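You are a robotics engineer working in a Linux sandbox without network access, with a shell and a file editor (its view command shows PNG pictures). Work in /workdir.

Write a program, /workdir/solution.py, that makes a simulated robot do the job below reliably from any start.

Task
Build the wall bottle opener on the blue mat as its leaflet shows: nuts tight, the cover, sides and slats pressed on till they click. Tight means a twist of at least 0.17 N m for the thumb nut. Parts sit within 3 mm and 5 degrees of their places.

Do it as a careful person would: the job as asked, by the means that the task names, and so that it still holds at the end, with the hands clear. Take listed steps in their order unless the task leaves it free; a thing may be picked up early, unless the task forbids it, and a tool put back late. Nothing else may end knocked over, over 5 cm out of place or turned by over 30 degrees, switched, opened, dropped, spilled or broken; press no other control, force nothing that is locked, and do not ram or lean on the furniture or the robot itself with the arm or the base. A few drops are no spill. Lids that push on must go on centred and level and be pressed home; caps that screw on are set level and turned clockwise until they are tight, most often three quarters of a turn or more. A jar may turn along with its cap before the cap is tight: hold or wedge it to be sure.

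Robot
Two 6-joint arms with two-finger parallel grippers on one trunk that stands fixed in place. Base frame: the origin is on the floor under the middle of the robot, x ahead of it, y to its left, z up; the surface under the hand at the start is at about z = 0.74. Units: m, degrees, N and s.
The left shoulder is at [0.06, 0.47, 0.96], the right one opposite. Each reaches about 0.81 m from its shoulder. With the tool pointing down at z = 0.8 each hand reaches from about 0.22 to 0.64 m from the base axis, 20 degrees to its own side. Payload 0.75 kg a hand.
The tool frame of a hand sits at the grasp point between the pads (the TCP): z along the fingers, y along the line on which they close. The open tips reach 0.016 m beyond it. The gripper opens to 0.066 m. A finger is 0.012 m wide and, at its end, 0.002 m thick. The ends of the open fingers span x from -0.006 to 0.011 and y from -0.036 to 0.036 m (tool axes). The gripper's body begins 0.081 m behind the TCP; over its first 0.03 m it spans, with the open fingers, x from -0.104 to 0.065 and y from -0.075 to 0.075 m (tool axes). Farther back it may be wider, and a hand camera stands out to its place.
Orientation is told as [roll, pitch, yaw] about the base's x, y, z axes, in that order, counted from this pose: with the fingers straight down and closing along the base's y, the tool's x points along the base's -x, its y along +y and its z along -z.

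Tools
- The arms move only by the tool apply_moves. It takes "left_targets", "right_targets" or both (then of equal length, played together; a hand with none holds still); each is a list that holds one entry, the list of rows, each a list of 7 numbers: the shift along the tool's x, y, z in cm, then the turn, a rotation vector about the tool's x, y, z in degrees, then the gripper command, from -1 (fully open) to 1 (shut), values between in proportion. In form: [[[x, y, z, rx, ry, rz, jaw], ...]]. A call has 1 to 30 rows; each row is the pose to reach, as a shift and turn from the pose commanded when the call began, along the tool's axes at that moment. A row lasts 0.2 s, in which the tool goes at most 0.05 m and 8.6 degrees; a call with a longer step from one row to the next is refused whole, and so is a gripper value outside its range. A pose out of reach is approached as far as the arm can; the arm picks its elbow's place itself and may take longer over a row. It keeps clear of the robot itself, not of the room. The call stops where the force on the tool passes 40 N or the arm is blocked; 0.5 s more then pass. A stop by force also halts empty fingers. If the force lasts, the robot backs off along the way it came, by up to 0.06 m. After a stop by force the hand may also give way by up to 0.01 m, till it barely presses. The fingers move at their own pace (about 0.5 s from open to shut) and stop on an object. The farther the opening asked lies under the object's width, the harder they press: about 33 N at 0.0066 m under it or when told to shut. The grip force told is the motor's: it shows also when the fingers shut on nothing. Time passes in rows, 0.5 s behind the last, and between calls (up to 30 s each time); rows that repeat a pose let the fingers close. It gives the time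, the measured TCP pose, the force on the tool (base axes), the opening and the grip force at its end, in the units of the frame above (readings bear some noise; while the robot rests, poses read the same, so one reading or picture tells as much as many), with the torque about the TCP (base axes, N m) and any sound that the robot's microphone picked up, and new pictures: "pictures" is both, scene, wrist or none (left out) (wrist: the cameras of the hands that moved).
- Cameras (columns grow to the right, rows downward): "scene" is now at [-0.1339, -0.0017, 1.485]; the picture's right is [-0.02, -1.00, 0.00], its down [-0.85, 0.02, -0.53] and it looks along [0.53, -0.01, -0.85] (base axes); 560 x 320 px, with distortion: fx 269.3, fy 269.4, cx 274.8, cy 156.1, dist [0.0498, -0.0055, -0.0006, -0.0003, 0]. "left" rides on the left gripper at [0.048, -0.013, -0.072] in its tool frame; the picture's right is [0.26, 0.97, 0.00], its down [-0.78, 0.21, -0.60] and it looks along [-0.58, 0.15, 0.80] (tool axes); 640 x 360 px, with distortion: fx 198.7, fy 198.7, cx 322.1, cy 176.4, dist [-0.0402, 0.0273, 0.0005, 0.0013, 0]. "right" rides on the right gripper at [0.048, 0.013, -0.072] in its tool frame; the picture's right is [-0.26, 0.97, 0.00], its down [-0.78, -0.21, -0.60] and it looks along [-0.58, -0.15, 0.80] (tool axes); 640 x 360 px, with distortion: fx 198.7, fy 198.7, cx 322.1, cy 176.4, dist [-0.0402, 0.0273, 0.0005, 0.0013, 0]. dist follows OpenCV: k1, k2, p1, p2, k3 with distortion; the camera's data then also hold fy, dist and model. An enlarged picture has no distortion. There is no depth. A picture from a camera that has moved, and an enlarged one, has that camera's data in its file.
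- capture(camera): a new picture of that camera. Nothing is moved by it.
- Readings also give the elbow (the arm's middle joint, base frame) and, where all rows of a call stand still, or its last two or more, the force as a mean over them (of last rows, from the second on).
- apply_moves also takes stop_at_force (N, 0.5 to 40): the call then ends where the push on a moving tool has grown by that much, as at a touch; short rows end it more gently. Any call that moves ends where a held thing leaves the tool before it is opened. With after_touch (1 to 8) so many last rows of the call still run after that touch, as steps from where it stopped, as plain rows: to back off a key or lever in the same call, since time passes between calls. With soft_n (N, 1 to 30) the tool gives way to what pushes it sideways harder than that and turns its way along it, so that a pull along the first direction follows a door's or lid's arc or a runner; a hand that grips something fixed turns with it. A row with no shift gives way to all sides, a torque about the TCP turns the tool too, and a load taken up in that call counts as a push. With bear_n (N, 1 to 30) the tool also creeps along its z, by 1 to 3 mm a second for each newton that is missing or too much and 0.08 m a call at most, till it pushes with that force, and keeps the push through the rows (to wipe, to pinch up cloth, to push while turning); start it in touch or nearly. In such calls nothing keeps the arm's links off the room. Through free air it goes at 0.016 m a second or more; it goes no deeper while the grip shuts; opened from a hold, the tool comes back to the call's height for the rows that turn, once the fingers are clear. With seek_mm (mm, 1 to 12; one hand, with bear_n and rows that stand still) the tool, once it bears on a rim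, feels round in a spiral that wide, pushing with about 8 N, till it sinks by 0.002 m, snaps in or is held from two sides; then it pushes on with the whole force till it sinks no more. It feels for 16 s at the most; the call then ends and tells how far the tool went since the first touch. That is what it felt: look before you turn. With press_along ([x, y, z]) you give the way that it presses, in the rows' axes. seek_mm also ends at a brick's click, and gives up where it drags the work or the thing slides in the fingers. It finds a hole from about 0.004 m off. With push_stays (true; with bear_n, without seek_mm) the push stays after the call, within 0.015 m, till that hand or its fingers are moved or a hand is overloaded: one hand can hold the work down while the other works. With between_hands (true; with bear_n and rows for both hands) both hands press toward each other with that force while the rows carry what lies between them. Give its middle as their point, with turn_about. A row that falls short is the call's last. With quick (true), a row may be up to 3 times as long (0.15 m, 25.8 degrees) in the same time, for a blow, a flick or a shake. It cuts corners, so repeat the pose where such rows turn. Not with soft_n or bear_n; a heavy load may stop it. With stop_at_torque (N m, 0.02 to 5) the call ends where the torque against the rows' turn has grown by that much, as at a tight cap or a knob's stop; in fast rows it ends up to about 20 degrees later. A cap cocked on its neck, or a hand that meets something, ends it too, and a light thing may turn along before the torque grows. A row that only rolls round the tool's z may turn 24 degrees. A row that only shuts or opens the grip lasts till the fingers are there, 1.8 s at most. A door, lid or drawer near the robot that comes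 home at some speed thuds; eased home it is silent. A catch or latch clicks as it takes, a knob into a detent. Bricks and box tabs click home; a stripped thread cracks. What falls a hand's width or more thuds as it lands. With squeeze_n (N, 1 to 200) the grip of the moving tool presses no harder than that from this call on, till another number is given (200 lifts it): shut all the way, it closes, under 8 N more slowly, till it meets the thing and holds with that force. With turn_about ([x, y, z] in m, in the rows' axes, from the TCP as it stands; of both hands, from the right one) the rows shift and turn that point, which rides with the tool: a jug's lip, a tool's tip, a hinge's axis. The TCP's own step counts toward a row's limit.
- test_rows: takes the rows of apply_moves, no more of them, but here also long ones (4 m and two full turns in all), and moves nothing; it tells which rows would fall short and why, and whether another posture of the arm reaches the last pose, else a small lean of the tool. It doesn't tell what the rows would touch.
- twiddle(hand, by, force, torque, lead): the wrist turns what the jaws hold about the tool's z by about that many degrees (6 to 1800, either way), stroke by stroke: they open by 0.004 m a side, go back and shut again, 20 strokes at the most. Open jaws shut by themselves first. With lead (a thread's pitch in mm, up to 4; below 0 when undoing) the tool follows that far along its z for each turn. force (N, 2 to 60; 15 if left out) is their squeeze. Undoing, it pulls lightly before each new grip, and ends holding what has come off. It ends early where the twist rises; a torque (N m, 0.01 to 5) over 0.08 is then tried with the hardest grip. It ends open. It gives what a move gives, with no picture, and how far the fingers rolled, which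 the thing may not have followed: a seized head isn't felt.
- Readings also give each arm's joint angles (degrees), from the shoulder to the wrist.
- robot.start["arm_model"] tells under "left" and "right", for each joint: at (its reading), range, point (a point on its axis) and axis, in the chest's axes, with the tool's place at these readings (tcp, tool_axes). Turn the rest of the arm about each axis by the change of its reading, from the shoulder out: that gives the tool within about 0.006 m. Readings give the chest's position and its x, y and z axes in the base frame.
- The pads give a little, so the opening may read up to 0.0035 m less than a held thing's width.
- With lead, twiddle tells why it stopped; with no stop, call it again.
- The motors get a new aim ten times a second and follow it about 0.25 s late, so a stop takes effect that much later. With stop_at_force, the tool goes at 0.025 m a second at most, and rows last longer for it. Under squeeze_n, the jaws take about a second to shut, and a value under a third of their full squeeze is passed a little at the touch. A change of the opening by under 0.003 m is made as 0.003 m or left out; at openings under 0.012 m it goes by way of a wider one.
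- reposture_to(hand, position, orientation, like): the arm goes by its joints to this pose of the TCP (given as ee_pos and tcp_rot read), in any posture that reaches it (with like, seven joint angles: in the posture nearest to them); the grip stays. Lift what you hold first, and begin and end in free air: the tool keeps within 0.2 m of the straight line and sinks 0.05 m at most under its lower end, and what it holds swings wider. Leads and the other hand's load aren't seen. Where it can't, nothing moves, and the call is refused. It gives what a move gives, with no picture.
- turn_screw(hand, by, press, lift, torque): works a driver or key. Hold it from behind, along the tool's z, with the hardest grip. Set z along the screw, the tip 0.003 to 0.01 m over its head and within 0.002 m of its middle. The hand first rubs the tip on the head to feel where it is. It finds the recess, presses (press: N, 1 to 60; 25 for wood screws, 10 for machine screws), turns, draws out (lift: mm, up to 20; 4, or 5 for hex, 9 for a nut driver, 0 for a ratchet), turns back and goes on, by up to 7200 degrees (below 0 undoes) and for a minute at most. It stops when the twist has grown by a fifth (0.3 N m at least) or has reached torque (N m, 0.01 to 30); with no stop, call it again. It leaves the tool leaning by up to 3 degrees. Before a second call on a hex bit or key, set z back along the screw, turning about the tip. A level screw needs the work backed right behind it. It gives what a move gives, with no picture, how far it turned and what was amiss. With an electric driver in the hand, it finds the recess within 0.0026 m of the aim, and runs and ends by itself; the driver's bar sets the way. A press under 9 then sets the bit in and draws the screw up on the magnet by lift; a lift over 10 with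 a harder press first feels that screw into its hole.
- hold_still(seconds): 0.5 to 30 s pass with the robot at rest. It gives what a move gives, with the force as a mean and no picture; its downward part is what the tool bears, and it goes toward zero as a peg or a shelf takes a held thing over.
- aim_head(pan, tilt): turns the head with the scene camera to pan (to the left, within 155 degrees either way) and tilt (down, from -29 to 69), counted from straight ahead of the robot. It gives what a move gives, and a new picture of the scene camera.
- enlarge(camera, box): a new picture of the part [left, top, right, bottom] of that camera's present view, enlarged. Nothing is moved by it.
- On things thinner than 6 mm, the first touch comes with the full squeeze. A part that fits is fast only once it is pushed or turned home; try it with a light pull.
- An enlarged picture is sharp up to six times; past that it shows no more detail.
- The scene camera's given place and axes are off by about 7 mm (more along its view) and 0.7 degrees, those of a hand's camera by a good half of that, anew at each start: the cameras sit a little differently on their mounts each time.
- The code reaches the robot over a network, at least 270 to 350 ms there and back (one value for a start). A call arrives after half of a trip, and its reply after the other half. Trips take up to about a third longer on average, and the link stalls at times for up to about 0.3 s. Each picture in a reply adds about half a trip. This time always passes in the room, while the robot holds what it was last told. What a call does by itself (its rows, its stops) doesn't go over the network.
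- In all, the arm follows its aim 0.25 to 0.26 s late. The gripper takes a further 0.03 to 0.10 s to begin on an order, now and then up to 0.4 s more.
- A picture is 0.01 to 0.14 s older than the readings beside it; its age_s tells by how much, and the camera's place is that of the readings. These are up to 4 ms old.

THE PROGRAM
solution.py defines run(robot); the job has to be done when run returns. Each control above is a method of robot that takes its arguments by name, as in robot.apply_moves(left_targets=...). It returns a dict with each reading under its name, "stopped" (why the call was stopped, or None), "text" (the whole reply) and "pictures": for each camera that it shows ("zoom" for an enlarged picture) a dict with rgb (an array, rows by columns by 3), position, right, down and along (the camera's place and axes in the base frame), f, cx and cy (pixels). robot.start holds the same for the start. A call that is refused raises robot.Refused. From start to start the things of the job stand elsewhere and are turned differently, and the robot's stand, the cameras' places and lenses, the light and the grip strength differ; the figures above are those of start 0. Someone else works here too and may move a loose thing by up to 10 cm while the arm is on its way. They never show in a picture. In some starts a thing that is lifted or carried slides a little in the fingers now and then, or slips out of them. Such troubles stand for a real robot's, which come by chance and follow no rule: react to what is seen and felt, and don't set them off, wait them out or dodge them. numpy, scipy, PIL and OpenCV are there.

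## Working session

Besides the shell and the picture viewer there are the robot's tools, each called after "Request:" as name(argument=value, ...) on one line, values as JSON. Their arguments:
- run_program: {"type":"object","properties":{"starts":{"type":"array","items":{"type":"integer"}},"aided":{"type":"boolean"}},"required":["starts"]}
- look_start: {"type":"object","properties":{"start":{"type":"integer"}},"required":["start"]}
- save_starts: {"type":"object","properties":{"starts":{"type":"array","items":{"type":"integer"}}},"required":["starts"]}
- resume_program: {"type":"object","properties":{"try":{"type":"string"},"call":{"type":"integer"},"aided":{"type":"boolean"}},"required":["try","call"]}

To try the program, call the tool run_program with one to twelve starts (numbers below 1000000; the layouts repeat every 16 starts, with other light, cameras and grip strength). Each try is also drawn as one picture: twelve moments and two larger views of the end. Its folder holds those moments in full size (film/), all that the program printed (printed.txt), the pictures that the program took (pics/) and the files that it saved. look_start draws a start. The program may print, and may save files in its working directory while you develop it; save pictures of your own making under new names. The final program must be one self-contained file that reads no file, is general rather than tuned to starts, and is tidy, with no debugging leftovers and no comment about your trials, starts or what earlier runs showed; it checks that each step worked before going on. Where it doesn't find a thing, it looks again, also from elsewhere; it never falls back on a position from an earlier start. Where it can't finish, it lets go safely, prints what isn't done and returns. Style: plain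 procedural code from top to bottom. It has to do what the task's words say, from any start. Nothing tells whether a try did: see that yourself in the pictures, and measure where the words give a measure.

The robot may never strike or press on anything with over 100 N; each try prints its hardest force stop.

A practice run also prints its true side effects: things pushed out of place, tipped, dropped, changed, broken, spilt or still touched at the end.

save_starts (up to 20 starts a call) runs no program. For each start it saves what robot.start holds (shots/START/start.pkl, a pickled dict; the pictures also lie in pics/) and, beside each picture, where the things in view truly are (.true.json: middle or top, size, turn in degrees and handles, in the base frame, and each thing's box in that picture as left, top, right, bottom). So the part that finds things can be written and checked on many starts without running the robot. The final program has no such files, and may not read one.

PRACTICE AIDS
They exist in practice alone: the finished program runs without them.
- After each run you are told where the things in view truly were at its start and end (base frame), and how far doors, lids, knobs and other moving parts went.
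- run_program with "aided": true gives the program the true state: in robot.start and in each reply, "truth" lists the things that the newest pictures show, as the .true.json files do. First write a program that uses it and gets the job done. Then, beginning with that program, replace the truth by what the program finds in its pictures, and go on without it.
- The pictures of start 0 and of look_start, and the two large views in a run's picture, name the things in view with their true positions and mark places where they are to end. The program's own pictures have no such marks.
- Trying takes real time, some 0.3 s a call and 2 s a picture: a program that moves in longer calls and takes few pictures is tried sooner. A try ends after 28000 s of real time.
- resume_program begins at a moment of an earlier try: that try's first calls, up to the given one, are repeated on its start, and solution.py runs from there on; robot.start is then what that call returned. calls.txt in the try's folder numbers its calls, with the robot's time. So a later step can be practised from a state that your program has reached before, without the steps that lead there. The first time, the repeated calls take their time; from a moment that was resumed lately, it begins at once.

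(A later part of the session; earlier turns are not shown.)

```bash
cd /workdir && cat src/e_plan.py
```

```text
# ---------------------------------------------------------------- planning grasps and ways

# Boxes round the right gripper's body in the tool's frame; the left one is its mirror image.
GRIPPER_BOXES = [(-28, 28, -75, 75, -112, -83), (-104, -28, -25, 25, -130, -83), (-28, 28, -32, 32, -200, -112),
                 (36, 60, 1, 25, -92, -68), (28, 64, -8, 32, -104, -84)]
ARM_RADIUS = 0.034
LEANS = np.arange(-35, 66, 5) * DEG
TURNS = range(0, 360, 10)
# Grasps of each part: places of the fingertips' middle (mm), turns of the closing line (degrees)
# and the width between the fingers (mm).
GRASPS = {
    'plinth': ([(x, 0, z) for x in range(-54, 55, 9) for z in (4, 7)], (0, 180), 52),
    'opener': ([(x, 0, z) for x in range(-48, 49, 8) for z in (2, 4.5)], (0, 180), 42),
    'nut': ([(0, 0, 12)], TURNS, 23.6),
    'slug': ([(0, 0, 12)], TURNS, 20),
    'cover': ([(0, 0, 11)], TURNS, 36),
    'bottom': ([(x, 0, 30) for x in range(-24, 25, 8)], (0, 180), 8),
    'side': ([(x, 0, 34) for x in range(-36, 37, 9)], (0, 180), 12),
    'slat': ([(0, y, z) for y in range(-30, 31, 10) for z in (3, 7)], (90, 270), 34),
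}
# How far over its place a part is let go where the fingers can't follow it all the way.
DROP = {'plinth': 0.005, 'opener': 0.007, 'slug': 0.004}
HOVER = 0.035
STROKE_OPENING, RIM_OPENING = 0.034, 0.031
# Grasps by which the board is dragged: a point on it, turns of the closing line and the width there.
HANDLES = {'inner stud': ((-0.045, 0, 0.033), TURNS, 0.0056), 'outer stud': ((-0.135, 0, 0.033), TURNS, 0.0056),
           'plinth': ((-0.1, 0, 0.028), (0, 180), 0.052), 'bottom': ((0.147, 0, 0.033), (90, 270), 0.008)}
# How far from the board's middle the mat's friction acts.
FRICTION_RADIUS = 0.15
# The cost above which a move isn't tried, and the cost of one more move.
COST_LIMIT, DETOUR = 14.0, 2.5


def things(job, *but):
    """Everything that stands on the table and whose place is known."""
    bodies = [job['bench'], job['surroundings'], job['board'], *[part for part in job['parts'] if part['state'] != 'held']]
    return [body for body in bodies if not any(body is other for other in but)]


def assembly(job):
    return [job['board'], *[part for part in job['parts'] if part['state'] == 'set']]


def surface_points(low, high, gap):
    axes = [np.linspace(a, b, int((b - a) / gap) + 2) for a, b in zip(low, high)]
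    points = np.stack(np.meshgrid(*axes), -1).reshape(-1, 3)
    return points[((points == low) | (points == high)).any(1)]


def gripper_points(hand, opening):
    """Points on the fingers and on the gripper's body, in the tool's frame."""
    tip, root = np.array(FINGER_HULLS[0]).reshape(2, 4, 3)
    rings = [tip + share * (root - tip) for share in np.linspace(0, 1, 9) ** 1.5]
    finger = np.vstack([*rings, *[(ring[:2] + ring[2:]) / 2 for ring in rings], FINGER_HULLS[1]]) * MM + (0, opening / 2, 0)
    body = np.vstack([surface_points(box[0::2], box[1::2], 22) for box in GRIPPER_BOXES]) * MM
    return np.vstack([finger, finger * (1, -1, 1)]), body * (1, -1 if hand == 'left' else 1, 1)


def placed(frames, points):
    return points @ np.swapaxes(frames[..., :3, :3], -1, -2) + frames[..., None, :3, 3]


def clearance(arm, grips, opening, obstacles, load=None):
    """The room left round the fingers, and round the rest of the arm, at each of these poses."""
    fingers, body = gripper_points(arm['hand'], opening)
    if load is not None:
        fingers = np.vstack([fingers, load])
    elbow = arm_at(arm['hand'], joints_for(arm, grips))[1]
    wrist = grips[:, :3, 3] - HAND * grips[:, :3, 2]
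    forearm = wrist[:, None] + np.linspace(0, 1, 10)[:, None] * (elbow - wrist)[:, None]
    rest = np.minimum(distance(placed(grips, body), obstacles, 0.03).min(1), distance(forearm, obstacles).min(1) - ARM_RADIUS)
    return distance(placed(grips, fingers), obstacles, 0.03).min(1), rest


def hand_pose(point, turn, lean, roll=0.0):
    """The tool's pose with its fingertips round a point. A lean above zero lowers the camera; a roll lowers one finger."""
    axes = about(2, turn) @ about(0, roll) @ DOWN @ about(1, -lean)
    return pose(axes, point - axes @ TIP)


def backed(grips, way):
    """The fingers' poses drawn back by this way, as nearly straight up as their faces allow."""
    up = UP - grips[..., :3, 1] * grips[..., 2:3, 1]
    return pose(place=way * up / np.linalg.norm(up, axis=-1, keepdims=True)) @ grips


def off_trunk(grips):
    body = grips[..., :3, 3] - 0.087 * grips[..., :3, 2]
    return (body[..., 0] > 0.262) | (body[..., 2] > 0.9)


def reach_costs(arm, grips):
    margin = np.minimum(*[joint_margin(joints_for(arm, raised(grips, height))) for height in (0, HOVER)])
    return np.where((margin > 0) & off_trunk(grips), 5 * np.exp(-np.abs(margin) / (5 * DEG)), np.inf)


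def room_costs(arm, grips, opening, obstacles):
    fingers, rest = clearance(arm, np.vstack([grips, raised(grips, HOVER)]), opening, obstacles)
    room = np.minimum(fingers, rest / 2 - 0.001).reshape(2, -1).min(0)
    return np.where(room > 0, 5 * np.exp(-np.abs(room) / 0.002), np.inf)


def lean_cost(lean):
    return ((lean / DEG - 20) / 25) ** 2


def cheapest(arm, awkward, stages, limit):
    """The best row of poses, with one pose out of each stage's row: its cost and those poses.

    A stage is an array of rows of poses, the fingers' opening and the obstacles. Room is checked only
    for the leaders.
    """
    costs = [reach_costs(arm, stage[0]) for stage in stages]
    checked = [cost == np.inf for cost in costs]
    while True:
        total = awkward + sum(cost.min(1) for cost in costs)
        leaders = np.argsort(total)[:6]
        if total[leaders[0]] >= limit:
            return np.inf, None
        picks = [(leaders[0], cost[leaders[0]].argmin()) for cost in costs]
        if all(done[pick] for done, pick in zip(checked, picks)):
            return total[leaders[0]], [stage[0][pick] for stage, pick in zip(stages, picks)]
        for (poses, opening, obstacles), cost, done in zip(stages, costs, checked):
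            todo = np.zeros(cost.shape, bool)
            todo[leaders[:, None], np.argsort(cost[leaders], kind='stable')[:, :3]] = True
            todo &= ~done
            if todo.any():
                cost[todo] += room_costs(arm, poses[todo], opening, obstacles)
                done |= todo


def open_for(width):
    return min(FULL_OPENING, width + 0.014)


def plan_transfer(job, part, goal, obstacles, drop=0.0, limit=COST_LIMIT):
    """The cheapest way for one hand to take a part to a goal among these obstacles; or None.

    Where room is short, the wide open fingers take a round part off their middle and draw it in.
    """
    kind, best = part['kind'], None
    points, turns, width = GRASPS[kind]
    ends = np.array([goal @ flat(0, 0, 0, turn * DEG) for turn in range(0, 360, 360 if kind in ROUND else SYMMETRY[kind])])
    rows = list(itertools.product(points, [turns] if kind in ROUND else [[turn] for turn in turns], LEANS))
    grasps = np.array([hand_pose(np.array(point) * MM, np.array(row) * DEG, lean) for point, row, lean in rows])
    awkward = np.array([lean_cost(lean) + (np.hypot(*point[:2]) / 28) ** 2 + 0.5 * (point[2] - points[0][2]) for point, _, lean in rows])
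    awkward += CHANCE.uniform(0, min(job['failures'], 3), len(awkward))
    setting, width = (raised(ends @ grasps, drop), width * MM + 0.008, obstacles), width * MM
    spare = (FULL_OPENING - width) / 2 - 0.004
    for aside, arm in itertools.product((0, spare, -spare) if kind in ROUND else (0,), job['arms']):
        opening = open_for(width + 2 * abs(aside))
        taking = (part['pose'] @ grasps @ flat(0, aside, 0), opening, things(job, part))
        cost, poses = cheapest(arm, awkward + 4 * (aside != 0), [taking, setting], limit)
        if poses is not None:
            grasp, limit = invert(part['pose']) @ poses[0], cost
            best = {'cost': cost, 'arm': arm, 'part': part, 'grasp': grasp, 'width': width, 'opening': opening,
                    'goal': raised(poses[1], -drop) @ flat(0, aside, 0) @ invert(grasp)}
    return best


def handles(job):
    """Where the fingers can hold the board as far as it is built."""
    kinds = [body['kind'] for body in assembly(job)]
    return [HANDLES[kind] for kind in ('plinth', 'bottom') if kind in kinds] or [HANDLES['inner stud'], HANDLES['outer stud']]


def dragged(job, point, shift):
    """The board's pose after one of its points was dragged along the table by this shift."""
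    frame, step = job['board']['pose'], np.r_[shift[:2], 0] / 4
    for _ in range(4):
        lever = frame[:3, :3] @ (point[0], point[1], 0)
        turn = np.cross(lever, step) / (FRICTION_RADIUS ** 2 + lever @ lever)
        frame = twisted(frame, np.r_[step, turn], frame[:3, 3] + lever)
    return frame


def with_board_at(job, frame):
    """The job as it will be with the board at this pose."""
    change, built = frame @ invert(job['board']['pose']), [id(body) for body in assembly(job)]
    parts = [dict(part, pose=change @ part['pose']) if id(part) in built else part for part in job['parts']]
    return dict(job, board=dict(job['board'], pose=frame), parts=parts)


def has_room(job, goal):
    """Whether the board can slide to this pose: on the mat for the most part, and clear of the tray and the loose parts."""
    board = job['board']
    now, then = [carry(invert(job['bench']['pose']) @ frame, board['shape']['corners'][:8])[:, :2] for frame in (board['pose'], goal)]
    inside = (then >= np.minimum(now.min(0), (-0.091, -0.232))) & (then <= np.maximum(now.max(0), (0.115, 0.232)))
    loose = [carry(part['pose'], surface_points(*part['shape']['solids'][0][1:], 0.01)) for part in job['parts'] if part['state'] == 'loose']
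    way = [dict(board, pose=frame) for frame in between(board['pose'], goal, 0.01)]
    return inside.all() and not (loose and distance(np.vstack(loose), way).min() < 0.004)


def plan_slide(job, handle, goal, limit=COST_LIMIT):
    """The cheapest way to drag the board to this pose by a handle; or None."""
    (point, turns, width), board, best = handle, job['board'], None
    rows = list(itertools.product(turns, LEANS))
    grasps = np.array([[hand_pose(np.array(point), turn * DEG, lean)] for turn, lean in rows])
    stages = [(frame @ grasps, open_for(width), things(with_board_at(job, frame))) for frame in (board['pose'], goal)]
    for arm in job['arms']:
        cost, poses = cheapest(arm, np.array([lean_cost(lean) for _, lean in rows]), stages, limit)
        if poses is not None:
            grasp, limit = invert(board['pose']) @ poses[0], cost
            best = {'move': 'slide', 'cost': cost, 'arm': arm, 'part': board, 'grasp': grasp, 'width': width,
                    'opening': open_for(width), 'goal': goal}
    return best


def plan_centring(job):
    """The slide that brings the board nearest to lying straight on the mat's middle; None if none helps much."""
    board, corners = job['board'], job['board']['shape']['corners'][:8]
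    across = invert(job['bench']['pose']) @ board['pose']
    centred = job['bench']['pose'] @ flat(0, 0, 0.002, np.sign(across[1, 0]) * np.pi / 2)

    def astray(frame):
        return np.sqrt(((carry(frame, corners) - carry(centred, corners)) ** 2).sum(1).mean())
    best, least = None, astray(board['pose']) - 0.004
    for handle, share in itertools.product(handles(job), (1, 0.5)):
        point = np.array(handle[0])
        goal = dragged(job, point, share * (carry(centred, point) - carry(board['pose'], point)))
        plan = astray(goal) < least and has_room(job, goal) and plan_slide(job, handle, goal, COST_LIMIT / 2)
        if plan:
            best, least = plan, astray(goal)
    return best


def rests(job, part):
    """Free places where the part can be put down."""
    if part['kind'] in ROUND:
        spots = [('board', flat(u, 0, 0.02)) for u in (0.06, 0.085, 0.11)]
        spots += [('bench', flat(x, -0.232, 0)) for x in np.arange(-0.24, 0.05, 0.04)]
        spots += [('bench', flat(x, y, 0.004)) for x in (-0.22, -0.13) for y in (-0.1, 0.08, 0.145)]
    elif part['kind'] in SLOTTED:
        spots = [('bench', flat(x, 0, RACK_TOP - SLOT_DEPTH, np.pi / 2)) for x in (-0.222, -0.172, -0.122)]
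    else:
        yaws = np.array({'slat': [0], 'plinth': [90], 'opener': [90, -90]}[part['kind']]) * DEG
        spots = [('bench', flat(x, 0.145, 0.012, yaw)) for x in (-0.22, -0.175, -0.13) for yaw in yaws]
        spots += [('bench', flat(-0.175, y, 0.012, yaw + np.pi / 2)) for y in (-0.175, -0.14, -0.105) for yaw in yaws]
    others = [body for body in things(job, part) if body['kind'] in GRASPS]
    points = surface_points(part['shape']['corners'].min(0), part['shape']['corners'].max(0), 0.01)
    frames = [job[body]['pose'] @ spot for body, spot in spots]
    return [frame for frame in frames if distance(carry(frame, points), others).min() > 0.012]


def plan_fit(job, part, place, limit):
    """The next move that brings a part to its place: straight there, or first to a rest from where a
    hand can do that better. None if there is none within the limit."""
    goal, drop = job['board']['pose'] @ place, DROP.get(part['kind'], 0)
    without = dict(job, parts=[other for other in job['parts'] if other is not part])
    best = plan_transfer(job, part, goal, things(without), drop, limit)
    if best is not None:
        best, limit = dict(best, move='fit'), best['cost']
    for rest in rests(job, part) if limit > DETOUR else []:
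        then = plan_transfer(without, dict(part, pose=rest), goal, things(without), drop, limit - DETOUR)
        plan = then and plan_transfer(job, part, rest, things(without), 0, 2 * (limit - DETOUR - then['cost']))
        if plan is not None:
            limit = DETOUR + then['cost'] + plan['cost'] / 2
            best = dict(plan, move='rest', cost=limit)
    return best


def rim_grasps(job, arm, nut, guesses):
    """Poses that hold a nut's knob with one finger lower than the other, and the least margin that each leaves.

    A guess is a turn, a lean, a roll, and a shift of the fingers along their x and their z.
    """
    centre = carry(nut['pose'], UP * 0.0145)
    grips = hand_pose(centre, *guesses.T[:3]) @ pose(place=np.insert(guesses[:, 3:], 1, 0, axis=1))
    level = grips[:, :3, 1] * (1, 1, 0)
    rim = 0.0118 * level / np.linalg.norm(level, axis=1, keepdims=True)
    flanks = np.stack([side * rim + height * UP for side in (1, -1) for height in np.linspace(-0.0065, 0.0065, 5)], 1)
    across, _, along = placed(invert(grips), centre + flanks).T
    on_pads = np.minimum(0.016 - along, 0.006 + 0.2 * (0.016 - along) - np.abs(across)).reshape(2, 5, -1).max(1).min(0)
    both = np.array([grips, backed(grips, HOVER)])
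    margins = np.minimum(on_pads, (joint_margin(joints_for(arm, both)).min(0) / DEG + 2.3) * 0.003)
    near = margins > -0.002
    fingers, rest = clearance(arm, both[:, near].reshape(-1, 4, 4), RIM_OPENING, things(job, nut))
    margins[near] = np.minimum(margins[near], np.minimum(2 * fingers + 0.003, rest / 2 + 0.005).reshape(2, -1).min(0))
    return grips, np.where(near, margins, -1)


def plan_fetch(job, nut):
    """A way to bring a nut that no level grasp reaches to a rest, with one finger lower than the other; or None."""
    best, least = None, 0
    for arm, side in itertools.product(job['arms'], (1, -1)):
        low = np.array([0, -60 * DEG, (26 * side - 16) * DEG, -0.005, -0.004])
        high = np.array([360 * DEG, 65 * DEG, (26 * side + 16) * DEG, 0.005, 0.01])
        guesses = CHANCE.uniform(low, high, (20000, 5))
        for scatter in (6, 4, 3, 2, 1, 1):
            guesses = guesses[np.argsort(-rim_grasps(job, arm, nut, guesses)[1])[:25]]
            near = CHANCE.normal(np.repeat(guesses, 16, axis=0), scatter * np.array([DEG, DEG, DEG, 0.3 * MM, 0.3 * MM]))
            guesses = np.vstack([guesses, np.clip(near, low, high)])
        grips, margins = rim_grasps(job, arm, nut, guesses)
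        grasp, roll = invert(nut['pose']) @ grips[margins.argmax()], abs(guesses[margins.argmax(), 2])
        width = 0.0236 * np.cos(roll) + 0.013 * np.sin(roll)
        rest = best_rest(arm, dict(nut, grip=invert(grasp), width=width), rests(job, nut), things(job, nut))
        if margins.max() > least and rest is not None:
            least = margins.max()
            best = {'move': 'rest', 'cost': least, 'arm': arm, 'part': nut, 'grasp': grasp, 'width': width,
                    'opening': RIM_OPENING, 'goal': rest, 'any hold': True}
    return best


def plan_step(job, kind, place):
    """The next move toward this step; or None. Where the place is hard to reach, it slides the board.

    Of two nuts the harder one is fetched first, while there is more room round it.
    """
    parts = []
    for part in job['parts']:
        if part['kind'] == kind and part['state'] == 'loose':
            if plan_transfer(job, part, part['pose'], things(job, part), 0, 1.6 * COST_LIMIT):
                parts.append(part)
            elif kind == 'nut' and (plan := plan_fetch(job, part)):
                return plan
    plans = sorted(filter(None, (plan_fit(job, part, place, COST_LIMIT) for part in parts)), key=lambda plan: plan['cost'])
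    if kind == 'nut' and plans and not job['failures']:
        return next((plan for plan in plans if plan['part'].get('came from') is not None), plans[-1])
    best, limit = (plans[0], plans[0]['cost']) if plans else (None, COST_LIMIT)
    shifts = itertools.product((-0.04, -0.033, -0.026, -0.018, -0.01, 0), (0, -0.02, 0.02, -0.04, 0.04, -0.06, 0.06))
    for shift, handle, part in itertools.product(sorted(shifts, key=size)[1:], handles(job), parts):
        extra, goal = 1.6 * DETOUR + size(shift) / 0.03, dragged(job, handle[0], np.array(shift))
        plan = limit > extra and has_room(job, goal) and plan_slide(job, handle, goal, 4 * (limit - extra))
        then = plan and plan_fit(with_board_at(job, goal), part, place, limit - extra - plan['cost'] / 4)
        if then:
            best, limit = plan, extra + then['cost'] + plan['cost'] / 4
    return best or plan_centring(job)


def best_rest(arm, part, places, obstacles):
    """The one of these places at which a hand can best put down a part that it holds; or None."""
    turns = np.arange(0, 360, SYMMETRY[part['kind']]) * DEG
    grips = np.reshape([place @ flat(0, 0, 0, turns) @ invert(part['grip']) for place in places], (-1, len(turns), 4, 4))
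    far = np.array([size(place[:3, 3] - part['pose'][:3, 3]) for place in places]) / 0.15
    poses = places and cheapest(arm, far, [(raised(grips, 0.002), part['width'] + 0.008, obstacles)], 3 * COST_LIMIT)[1]
    return raised(poses[0], -0.002) @ part['grip'] if poses else None


def plan_touch(job, point):
    """The arm and the pose with which shut fingertips come best to this point; or None."""
    leans = LEANS[np.abs(LEANS) < 36 * DEG]
    grips = np.array([hand_pose(point, np.array(TURNS) * DEG, lean) for lean in leans])
    plans = [(*cheapest(arm, (leans / (15 * DEG)) ** 2, [(grips, 0, things(job))], COST_LIMIT), arm) for arm in job['arms']]
    _, poses, arm = min(plans, key=lambda plan: plan[0])
    return poses and (arm, poses[0])


def nut_centre(job, nut):
    return carry(job['board']['pose'] @ nut['place'], UP * 0.016)


def plan_stroke(job, nut):
    """The arm, the turns and the lean of a long and easy clockwise stroke round a nut on its stud; or None."""
    turns, best, limit = -np.array(TURNS) * DEG, None, COST_LIMIT
    for arm, lean in itertools.product(job['arms'], LEANS[LEANS > 0]):
        grips = hand_pose(nut_centre(job, nut), turns, lean)
        costs = reach_costs(arm, grips) + lean_cost(lean)
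        some = costs < limit
        if some.any():
            costs[some] += room_costs(arm, grips[some], STROKE_OPENING, things(job, nut))
        joints = joints_for(arm, grips)
        costs[np.abs(joints - np.roll(joints, 1, axis=0)).max(1) > 40 * DEG] = np.inf
        for first, span in itertools.product(range(len(grips)), (3, 6, 9, 12, 15)):
            cost = costs[(first + np.arange(span + 1)) % len(grips)].max() + 30 / span
            if cost < limit:
                best, limit = (arm, turns[first] - np.arange(0, 10 * span + 1, 7.5) * DEG, lean), cost
    return best


def stretch(arm, first, last):
    """Closely spaced joint readings from first to last, without the first."""
    twist = difference(*arm_at(arm['hand'], np.array([first, last]))[0])
    count = int(np.ceil(max(size(twist[:3]) / 0.025, np.abs(last - first).max() / (5 * DEG))))
    return np.linspace(first, last, count + 1)[1:]


def plan_way(job, arm, goal):
    """Joint readings that lead to the goal's clear of everything, round one corner near each end; or None."""
    ends = np.array([arm['joints'], goal])
    load = None if arm['held'] is None else carry(arm['held']['grip'], arm['held']['shape']['corners'])

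    def room_at(path):
        grips = true_tool(arm, path, arm['error']) @ arm['fingers']
        room = np.minimum(*clearance(arm, grips, arm['opening'], things(job), load))
        return np.where(off_trunk(grips), room, -1), grips[:, :3, 3]
    end_rooms, end_places = room_at(ends)

    def lack(first, last):
        """By how much the way misses the room that is asked, which grows with the distance from both ends."""
        path = stretch(arm, first, last)
        if not len(path):
            return 0
        rooms, places = room_at(path)
        asked = (0.8 * end_rooms + 0.15 * np.linalg.norm(places[:, None] - end_places, axis=2)).min(1)
        return max(0, (np.minimum(asked, 0.022) - rooms).max()) if rooms.min() > min(0, end_rooms.min() - 0.001) else 1
    lifts = np.array([(0, -lift - fold, fold, 0, 0, 0) for fold in (0, 12, 30) for lift in (0, 4, 8, 13, 20, 28)])
    swerves = CHANCE.normal((0, -20, 8, 0, 0, 0), (12, 12, 18, 20, 20, 25), (40, 6))
    best, least = None, 0.008
    for shifts, count in ((lifts[:1], 1), (lifts, 40), (swerves, 80)):
        corners = []
        for end in ends:
            low, high = np.minimum(JOINT_RANGE[0] + 2 * DEG, end), np.maximum(JOINT_RANGE[1] - 2 * DEG, end)
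            corners.append([(lack(corner, end), corner) for corner in np.clip(end + shifts * DEG, low, high)])
        pairs = [(max(a[0], b[0]), size(a[1] - ends[0]) + size(b[1] - ends[1]), a[1], b[1]) for a, b in itertools.product(*corners)]
        for worst, _, first, last in sorted(pairs, key=lambda pair: pair[0] * 300 + pair[1])[:count]:
            worst = worst if worst >= least else max(worst, lack(first, last))
            if worst < least:
                least = worst
                best = np.vstack([stretch(arm, *part) for part in ((ends[0], first), (first, last), (last, goal))] + [goal])
            if least == 0:
                return best
    return best
```

```bash
cd /workdir && cat src/g_skills.py
```

```text
# ---------------------------------------------------------------- getting about and keeping track

HOMES = {'left': pose(DOWN, (0.25, 0.42, 1.05)), 'right': pose(DOWN, (0.25, -0.42, 1.05))}
KINDS = ('side', 'side', 'bottom', 'plinth', 'opener', 'slat', 'slat', 'cover', 'nut', 'nut', 'slug')
# Views for a hand's camera: the fingertips' place from the mat's middle, turn and lean. These are the
# left hand's; the right hand's are their mirror images.
FIRST_VIEWS = [((-0.14, 0.1, 0.17), 0, 0), ((-0.12, 0.08, 0.1), -50, 25), ((-0.1, 0.05, 0.09), -100, 30)]
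MORE_VIEWS = [((-0.2, 0.05, 0.13), -90, 25), ((-0.03, 0.12, 0.12), 0, 30), ((-0.04, 0.16, 0.14), 40, 30), ((-0.2, 0.16, 0.15), 20, 0)]


def travel_to(job, arm, joints):
    path = plan_way(job, arm, joints)
    if path is None and joint_margin(joints_for(arm, raised(grip_pose(arm), 0.03))) > 0:
        move(arm, raised(grip_pose(arm), 0.03))
        path = plan_way(job, arm, joints)
    return path is not None and not follow(arm, path)['stopped']


def go_home(job, arm):
    home = joints_at(arm['hand'], HOMES[arm['hand']])
    return np.abs(arm['joints'] - home).max() < 4 * DEG or travel_to(job, arm, home)


def travel(job, arm, goal):
    """Takes the fingers to a pose in free air, after the other arm has made room."""
    return all(go_home(job, other) for other in job['arms'] if other is not arm) and travel_to(job, arm, joints_for(arm, goal))


def go_to_view(job, arm, view):
    """Takes the hand to a view, or as near to it as the arm reaches with ease."""
    (x, y, z), turn, lean = view
    side = 1 if arm['hand'] == 'left' else -1
    for back, aside in ((0, 0), (0.02, 0.04), (0.04, 0.08), (0.06, 0.12), (0.08, 0.16)):
        goal = hand_pose(carry(job['bench']['pose'], np.array([x - back, (y + aside) * side, z])), turn * side * DEG, lean * DEG)
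        if reach_costs(arm, goal) + room_costs(arm, goal[None], FULL_OPENING, things(job))[0] < 3:
            return travel(job, arm, goal)
    return False


def missing(job):
    kinds = list(KINDS)
    for part in job['parts']:
        kinds.remove(part['kind'])
    return kinds


def find_missing(job, picture, screens=(), fallen=False):
    """Looks for each part whose place isn't known; for one that may have fallen, also on its side."""
    for kind in missing(job):
        angles = (0, *TIPPED.get(kind, ())) if fallen else (0,)
        found = [search(job, picture, kind, [*things(job), *screens], angle) for angle in angles]
        part = max(filter(None, found), key=lambda body: body['merit'] + 0.08 * (body['pose'][2, 2] > 0.9), default=None)
        if part is not None:
            job['parts'].append(dict(part, state='loose', askew=(3 if fallen else 0.1) * DEG))


def look_round(job, views, fallen=False):
    """Looks for the missing parts with the hands' cameras."""
    for arm, view in itertools.product(job['arms'], views):
        if missing(job) and go_to_view(job, arm, view):
            picture = look(job, arm)
            if picture is not None:
                find_missing(job, picture, [fingers_of(arm)], fallen)


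def stands_there(job, picture, part):
    trial = dict(part)
    fine_fit([picture], [trial], things(job, part), [mover([trial], spread(0.002, 0.0005, 0, DEG))])
    return trial['seen'] <= 12 or merit_of(job, picture, trial, things(job, part)) > 0.3


def follow_board(job, picture):
    """Brings the board, with what is built on it, up to the picture; if it has left its place, it is looked for all round."""
    board, built = job['board'], assembly(job)

    def fit_from(frame):
        trial = [dict(body, pose=frame @ invert(board['pose']) @ body['pose']) for body in built]
        group = mover(trial, spread(0.006, 0, 0, 1.5 * DEG))
        rough_fit(picture, trial, [], group)
        return fine_fit([picture], trial, things(job, *built), [group])[0], trial
    fits = [fit_from(board['pose'])]
    if fits[0][0] < 0.6 and (found := search(job, picture, 'board', [], least=0.3)):
        found = refit(picture, found, BOARD_SHIFTS)['pose']
        turn = yaw_of(found) + np.pi * (found[:3, 0] @ board['pose'][:3, 0] < 0)
        fits.append(fit_from(flat(*found[:2, 3], board['pose'][2, 3], turn)))
    match, fitted = max(fits, key=lambda fit: fit[0])
    for body, new in zip(built, fitted if match > 0.4 else built):
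        body['pose'] = new['pose']
    board['stirred'] = True


def survey(job, lost=None):
    """Checks from above that all is where it was, and finds anew what isn't, first of all the lost part."""
    job['parts'] = [part for part in job['parts'] if part is not lost]
    for arm in job['arms']:
        go_home(job, arm)
    picture = overview(job, carry(job['bench']['pose'], grid(*AREA, 0.04).reshape(-1, 3)))
    follow_board(job, picture)
    job['parts'] = [part for part in job['parts'] if part['state'] != 'loose' or stands_there(job, picture, part)]
    find_missing(job, picture, fallen=True)
    look_round(job, FIRST_VIEWS + MORE_VIEWS, fallen=True)


def get_ready(job):
    """Finds the board and the parts, and lets each arm learn its errors. Returns whether the board was found."""
    for arm in job['arms']:
        reposture(arm, joints_at(arm['hand'], HOMES[arm['hand']]))
    for pan, tilt in ((3, 50), (-6, 56), (10, 44)):
        job['robot'].aim_head(pan=pan, tilt=tilt)
        picture = overview(job, np.array([(x, y, TABLE) for x in (0.23, 0.74) for y in (-0.34, 0.44)]))
        given = picture['pose']
        if find_bench(job, picture):
            break
    else:
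        return False
    job['scene fix'] = picture['pose'] @ invert(given)
    job['board'].update(stirred=False, start=job['board']['pose'])
    find_missing(job, picture)
    for arm, view in itertools.product(job['arms'], FIRST_VIEWS):
        if go_to_view(job, arm, view):
            if np.array_equal(arm['fingers'], np.eye(4)):
                measure_fingers(arm)
            picture = look(job, arm)
            if picture is not None:
                find_missing(job, picture, [fingers_of(arm)])
    look_round(job, MORE_VIEWS)
    return True


# ---------------------------------------------------------------- picking up and putting down

def squared(grip, kind):
    """The part's pose in the tool's frame once the fingers have squared it and drawn it to their middle."""
    axes = grip[:3, :3]
    faces = np.cross(axes[:, 2], np.cross((0, 1, 0), axes[:, 2])) if kind in ROUND else axes[:, np.abs(axes[1]).argmax()]
    turn = rotation(np.cross(faces * np.sign(faces[1]), (0, 1, 0)) * (abs(faces[1]) > np.cos(15 * DEG)))
    grip = pose(turn, TIP - turn @ TIP) @ grip
    return pose(place=(0, -carry(grip, UP * 0.0145)[1], 0)) @ grip


def holds(arm, width):
    return width - 0.0045 < arm['gap'] < width + 0.002


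def let_go(arm):
    """Opens the fingers and lifts them clear."""
    set_opening(arm, min(FULL_OPENING, arm['gap'] + 0.01))
    arm['held'] = None
    move(arm, backed(grip_pose(arm), HOVER))


def take_hold(job, plan):
    """Looks at a thing from close by, and shuts the fingers on it. Returns whether they hold it."""
    arm, body = plan['arm'], plan['part']
    arm['opening'] = plan['opening']
    if not travel(job, arm, backed(body['pose'] @ plan['grasp'], HOVER)):
        return False
    if look(job, arm, body, body is not job['board']) is None:
        job['sought in vain'].append((body['kind'], middle_of(body)))
        return False
    goal = body['pose'] @ plan['grasp']
    for _ in range(3):
        move(arm, backed(goal, 0.012))
        move(arm, goal, 0.003)
        off = difference(goal, grip_pose(arm))
        if size(off[:2]) < 0.0025 and abs(off[2]) < 0.002:
            break
    if size(off[:3]) < 0.005:
        for opening in [*np.arange(plan['opening'], plan['width'] + 0.004, -0.012)[1:], 0]:
            set_opening(arm, opening)
        if holds(arm, plan['width']) or 'any hold' in plan and arm['gap'] > 0.008:
            return True
        set_opening(arm, plan['opening'])
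    move(arm, backed(goal, HOVER))
    return False


def pick_up(job, plan):
    arm, part = plan['arm'], plan['part']
    if not take_hold(job, plan):
        return False
    part.update(state='held', grip=squared(invert(grip_pose(arm)) @ part['pose'], part['kind']), width=arm['gap'] + 0.001)
    part['came from'] = part['pose']
    arm.update(held=part, clicked=False)
    move(arm, backed(grip_pose(arm), HOVER))
    return holds(arm, part['width'])


def carry_to(job, arm, goal):
    """Carries the held part to this pose. Returns whether it is still held, and seen well there."""
    part = arm['held']
    return (travel(job, arm, goal @ invert(part['grip'])) and holds(arm, part['width'])
            and any(look(job, arm) is not None for _ in range(2)))


def put_down(job, arm, rest):
    """Sets the held part down at a free place. Returns whether it is seen there afterwards."""
    part = arm['held']
    if not carry_to(job, arm, raised(rest, HOVER)):
        return False
    move(arm, raised(rest, 0.01) @ invert(part['grip']))
    move(arm, rest @ invert(part['grip']), 0.002)
    if (grip_pose(arm) @ part['grip'])[2, 3] > rest[2, 3] + 0.0015:
        bear(arm, rest @ invert(part['grip']), 2)
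    part.update(state='loose', pose=rest, askew=0.5 * DEG)
    let_go(arm)
    return look(job, arm, part) is not None


def free_hand(job, arm):
    """Empties a hand: at a free place if it can, else just over what is under it. Returns whether the part's place is known."""
    part = arm['held']
    if holds(arm, part['width']):
        rest = best_rest(arm, part, [part['came from'], *rests(job, part)], things(job))
        if rest is not None and put_down(job, arm, rest):
            return True
    if arm['held'] is not None and holds(arm, part['width']):
        points = np.vstack([carry(part['grip'], part['shape']['corners']), *gripper_points(arm['hand'], arm['gap'])])
        way = flat(0, 0, 0) - np.arange(0, 0.2, 0.002)[:, None, None] * np.outer((0, 0, 1, 0), (0, 0, 0, 1))
        room = distance(placed(way @ grip_pose(arm), points), things(job)).min(1)
        move(arm, way[np.argmax(room < 0.003)] @ grip_pose(arm))
    if arm['held'] is not None:
        part['state'] = 'loose'
        let_go(arm)
    return False


def slide_board(job, plan):
    """Drags the board by a handle, with a pull that grows while it lags. Returns whether it is then seen near its goal."""
    arm, board = plan['arm'], job['board']
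    if not take_hold(job, plan):
        return False
    grasp = invert(board['pose']) @ grip_pose(arm)
    way = np.array(between(board['pose'], plan['goal'], 0.001, 0.2 * DEG)) @ grasp
    tips, pull, reached = placed(way, TIP[None])[:, 0, :2], np.zeros(2), 0
    for _ in range(14 + len(way) // 4):
        ahead = min(reached + 7, len(way) - 1)
        stopped = bear(arm, way[ahead], 3, 3, pull)['stopped']
        tip = carry(grip_pose(arm), TIP)[:2]
        pull, reached = pull + 280 * (tips[ahead] - tip), np.linalg.norm(tips - tip, axis=1).argmin()
        job['log']('pull', pull, reached, len(way), (tips[ahead] - tip) * 1e3)
        if stopped or size(tips[-1] - tip) < 0.0015 or size(pull) > 24 or not holds(arm, plan['width']):
            break
    ease(arm)
    frame = grip_pose(arm) @ invert(grasp)
    frame = flat(*frame[:2, 3], board['pose'][2, 3], yaw_of(frame))
    for body in assembly(job)[::-1]:
        body['pose'] = frame @ invert(board['pose']) @ body['pose']
    board['stirred'] = True
    let_go(arm)
    return look(job, arm, board, False) is not None and size(difference(board['pose'], plan['goal'])[:2]) < 0.012


def ease(arm):
    """Takes the load off an arm that is in touch."""
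    return follow(arm, np.linspace(arm['target'], arm['joints'], 4)[1:], free=False)


# ---------------------------------------------------------------- fitting the parts

# The height over its place at which a part meets its studs, ring, groove or pegs.
ENTRY = {'plinth': 0.029, 'opener': 0.019, 'nut': 0.014, 'slug': 0.008, 'cover': 0.008, 'bottom': 0.008, 'side': 0.0093, 'slat': 0.009}
CLICKING = ('cover', 'side', 'slat')
HALF_TONGUE = {'bottom': 0.036, 'side': 0.03}
# Where a fingertip can press on a part (mm).
TOPS = {'plinth': ((-25, 0, 10), (25, 0, 10)), 'opener': ((-34, 0, 5), (34, 0, 5)), 'slug': ((0, 0, 20),),
        'cover': ((0, 0, 26),), 'bottom': ((0, 0, 49),), 'side': ((0, 0, 52),), 'slat': ((0, 0, 10), (0, -30, 10), (0, 30, 10))}
TOUCH = 4
# The height over its place at which a nut meets the thread, and the twist at which a stroke ends.
THREAD, TIGHTENING = 0.006, 0.22


def held_at(job, part, offset):
    """The fingers' pose at which the held part has this pose in the frame of its place."""
    return job['board']['pose'] @ part['place'] @ offset @ invert(part['grip'])


def held_offset(job, arm):
    return invert(job['board']['pose'] @ arm['held']['place']) @ grip_pose(arm) @ arm['held']['grip']


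def outward(part):
    """Which way along its y a panel's place faces away from the board's middle."""
    return np.sign(part['place'][:2, 1] @ part['place'][:2, 3])


def stud_view(job, arm, over):
    """A pose for the held part near this one, at which the hand's camera sees much of the studs past it."""
    part, board = arm['held'], job['board']
    shifts = grid((-0.045, -0.045), (0.046, 0.046), 0.015).reshape(-1, 3)
    poses = board['pose'] @ pose(place=shifts) @ over
    grips = poses @ invert(part['grip'])
    costs = reach_costs(arm, grips) + room_costs(arm, grips, part['width'], things(job)) + CHANCE.uniform(0, 1, len(grips))
    fingers = fingers_of(arm)
    for number, (frame, grip) in enumerate(zip(poses, grips)):
        screens = [dict(part, pose=frame), dict(fingers, pose=grip), *assembly(job)[1:]]
        points = carry(invert(board['pose']), edge_samples(dict(arm['camera'], pose=grip @ arm['mount']), [board], screens)['point'])
        costs[number] += size(shifts[number]) / 0.03 - min(((points[:, 2] > 0.021) & (points[:, 0] < 0)).sum(), 28) / 4
    return poses[costs.argmin()]


def approach(job, arm):
    """Brings the held part over its place, after a look from where it doesn't hide that place."""
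    part, board = arm['held'], job['board']
    over = flat(0, 0.004 * outward(part), 0.05) if part['kind'] == 'side' else flat(0, 0, max(0.03, ENTRY[part['kind']] + 0.014))
    over = part['place'] @ over
    if not carry_to(job, arm, stud_view(job, arm, over) if part['kind'] in ('plinth', 'opener') else board['pose'] @ over):
        return False
    move(arm, board['pose'] @ over @ invert(part['grip']))
    return True


def feel_for(job, arm, spots, point=np.zeros(3), tilt=np.eye(3)):
    """Leads a point of the held part over these spots of its mouth, in light touch, till it sinks in."""
    part = arm['held']
    entry, trim = ENTRY[part['kind']], np.zeros(2)

    def with_point_at(spot, height):
        return held_at(job, part, pose(tilt, np.r_[spot, height] + point - tilt @ point))
    move(arm, with_point_at(spots[0], entry + 0.007))
    if look(job, arm) is None:
        return False
    move(arm, with_point_at(spots[0], entry), 0.002)
    job['board']['stirred'] = True
    for spot in spots:
        for _ in range(3):
            bear(arm, with_point_at(spot + trim, entry), TOUCH, 3)
            place = carry(held_offset(job, arm), point) - point
            if place[2] < entry - 0.0025:
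                return True
            miss = spot - place[:2]
            if size(miss) < 0.0008:
                break
            trim = np.clip(trim + np.clip(0.7 * miss, -0.0012, 0.0012), -0.004, 0.004)
    return False


def catch_thread(job, arm):
    """Turns the held nut back and then clockwise under a light push, as far as the arm has room, so that its thread takes."""
    turns = np.arange(-10, 11) * 6 * DEG
    grips = held_at(job, arm['held'], flat(0, 0, THREAD + 0.001, turns))
    barred = turns[reach_costs(arm, grips) + room_costs(arm, grips, STROKE_OPENING, things(job)) > 7]
    last, first = max(barred[barred < 0], default=-np.inf), min(barred[barred > 0], default=np.inf)
    arc = grips[(turns > last) & (turns < min(first, max(last, turns[0]) + 64 * DEG))]
    for grip in [*arc[-1:], *arc[::-2], arc[0]]:
        bear(arm, grip, TOUCH, 4)


def lower_onto(job, arm):
    """Puts the held part over its studs, ring or pegs and lowers it. Returns whether it went in."""
    part = arm['held']
    turns = np.arange(12) * 1.15
    spots = np.vstack([(0, 0), np.linspace(0.0012, 0.003, 12)[:, None] * np.column_stack([np.cos(turns), np.sin(turns)])])
    if not feel_for(job, arm, spots):
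        return False
    drop, height = DROP.get(part['kind'], 0), held_offset(job, arm)[2, 3]
    if part['kind'] == 'nut':
        bear(arm, held_at(job, part, flat(0, 0, THREAD + 0.001)), TOUCH)
    else:
        for level in np.append(np.arange(height, drop + 0.005, -0.006), min(height, drop + 0.003)):
            bear(arm, held_at(job, part, flat(0, 0, level)), 2.5)
    if part['kind'] in CLICKING:
        ease(arm)
    sunk = ENTRY['nut'] - 0.003 if part['kind'] == 'nut' else min(drop + 0.005, ENTRY[part['kind']] - 0.0015)
    return (look(job, arm) is not None or sits_well(part)) and held_offset(job, arm)[2, 3] < sunk


def hook_into(job, arm):
    """Puts one end of the held panel into its groove, draws it up to the groove's end and levels it.

    Returns whether both ends went in.
    """
    part = arm['held']
    end = 1 if carry(invert(part['grip']), TIP)[0] > 0 else -1
    corners = np.outer((end, -end), (HALF_TONGUE[part['kind']], 0, 0))
    spots = np.array([(-3 * end, y * outward(part)) for y in (2, 0.8, 0, -0.8, -1.5, 0, 1.5, 2.5, 0, -2.5)]) * MM
    if not feel_for(job, arm, spots, corners[0], about(1, 4.5 * DEG * end)):
        return False
    for _ in range(3):
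        if look(job, arm) is None:
            return False
        low, high = carry(held_offset(job, arm), corners) - corners
        if max(low[2], high[2]) < ENTRY[part['kind']] - 0.0015:
            bear(arm, held_at(job, part, flat(0, 0, max(low[2], 0.002))), TOUCH - 1)
            return True
        if low[2] > ENTRY[part['kind']] - 0.0015:
            return False
        job['board']['stirred'] = True
        slope = np.arcsin((high[2] - low[2]) / size(corners[0] * 2))
        for share in (1, 1, 0.6, 0.2, -0.3):
            tilt = about(1, share * slope * end)
            spot = np.array([0.0025 * end, 0, ENTRY[part['kind']] - 0.003])
            bear(arm, held_at(job, part, pose(tilt, spot + corners[0] - tilt @ corners[0])), TOUCH - 1, 3)
    return False


def push_down(arm, goal, forces=(8, 13, 18, 23, 28, 32)):
    """Pushes down ever harder till something clicks, and eases off."""
    for force in forces:
        if arm['clicked'] or bear(arm, goal, force, 5)['stopped']:
            break
    ease(arm)


def press_on(job, part, top):
    """Presses a part home with the shut fingertips. Returns the arm that did; or None."""
    point = np.array(top) * MM + UP * 0.009
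    plan = plan_touch(job, carry(part['pose'], point))
    if plan is None:
        return None
    arm, goal = plan
    touch = invert(part['pose']) @ goal
    if not travel(job, arm, raised(goal, HOVER)):
        return None
    look(job, arm)
    arm.update(opening=0, clicked=False)
    move(arm, raised(part['pose'] @ touch, 0.01))
    move(arm, part['pose'] @ touch, 0.002)
    push_down(arm, raised(part['pose'] @ touch, -0.005), *[] if part['kind'] in CLICKING else [(3, 7)])
    move(arm, raised(part['pose'] @ touch, HOVER))
    set_opening(arm, STROKE_OPENING)
    return arm


def screw_stroke(job, arm, nut, turns, lean):
    """Turns the nut by one stroke and goes back open. Returns whether it was held, and whether the twist ended the stroke."""
    grips = hand_pose(nut_centre(job, nut), turns, lean)
    move(arm, grips[0])
    set_opening(arm, 0)
    held, path = holds(arm, GRASPS['nut'][2] * MM), joints_for(arm, grips)
    arm['target'] = arm['joints']
    stopped = held and 'torque' in str(follow(arm, path[1:], free=False, stop_at_torque=TIGHTENING)['stopped'])
    set_opening(arm, STROKE_OPENING)
    back = path[np.abs(path - arm['joints']).sum(1).argmin()::-2]
    follow(arm, np.vstack([back[1:], path[0]]), quick=True)
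    return held, stopped


def screw_tight(job, nut):
    """Turns a nut down its stud, till the twist has ended two strokes or the fingers have long been sliding
    round it. Returns whether it got so far and the nut is seen down."""
    stroke = plan_stroke(job, nut)
    if stroke is None:
        return False
    arm, turns, lean = stroke
    arm['opening'] = STROKE_OPENING
    if not travel(job, arm, raised(hand_pose(nut_centre(job, nut), turns[0], lean), HOVER)):
        return False
    height, stops, misses, turned_down = height_over_place(job, arm, nut, THREAD), 0, 0, 0
    for count in range(1, int(4500 * DEG / np.ptp(turns))):
        held, stopped = screw_stroke(job, arm, nut, turns, lean)
        if stopped or not held or count % 3 == 0:
            height = height_over_place(job, arm, nut, THREAD)
        down = height is not None and height < 0.0015
        stops, misses = stops + (stopped and down), misses + (not held or stopped and not down)
        turned_down += np.ptp(turns) * (held and down)
        tight = stops == 2 or turned_down > 1000 * DEG
        job['log']('stroke', count, held, stopped, height)
        if tight or misses == 4:
            break
    move(arm, raised(grip_pose(arm), HOVER))
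    return tight and in_place(job, arm, nut)


def height_over_place(job, arm, part, lift=0.0):
    """Looks how far the highest end of a part that was let go stands over its place; None if it isn't seen there."""
    place = job['board']['pose'] @ part['place']
    part.update(state='set', lift=lift, pose=raised(place, lift / 2))
    job['board']['stirred'] = True
    seen = look(job, arm, part) is not None
    place, corners = job['board']['pose'] @ part['place'], part['shape']['corners']
    off, part['pose'] = carry(part['pose'], corners) - carry(place, corners), place
    job['log']('over place', off.max(0) * 1e3, off.min(0) * 1e3)
    return off[:, 2].max() if seen else None


def in_place(job, arm, part, lift=0.0):
    """Looks, if need be from farther up too, whether a part sits at its place or up to the lift over it."""
    height = height_over_place(job, arm, part, lift + 0.002)
    if height is None and joint_margin(joints_for(arm, raised(grip_pose(arm), 0.025))) > 0:
        move(arm, raised(grip_pose(arm), 0.025))
        height = height_over_place(job, arm, part, lift + 0.002)
    return height is not None and height < 0.0023 + lift


def fit_part(job, arm):
    """Fits the held part. Returns whether it has clicked home or is seen at its place afterwards."""
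    part = arm['held']
    kind = part['kind']
    for _ in range(3):
        if not approach(job, arm):
            return False
        if hook_into(job, arm) if kind in SLOTTED else lower_onto(job, arm):
            break
        ease(arm)
        move(arm, raised(grip_pose(arm), 0.02))
    else:
        return False
    if kind == 'nut':
        catch_thread(job, arm)
    push_down(arm, raised(grip_pose(arm), -0.003), *[] if kind in CLICKING else [()])
    let_go(arm)
    if kind == 'nut':
        return in_place(job, arm, part, THREAD + 0.002)
    for top in TOPS[kind] * 2:
        seen = in_place(job, arm, part)
        if arm['clicked'] if kind in CLICKING else seen:
            return True
        arm = press_on(job, part, top) or arm
    return seen or in_place(job, arm, part)
```

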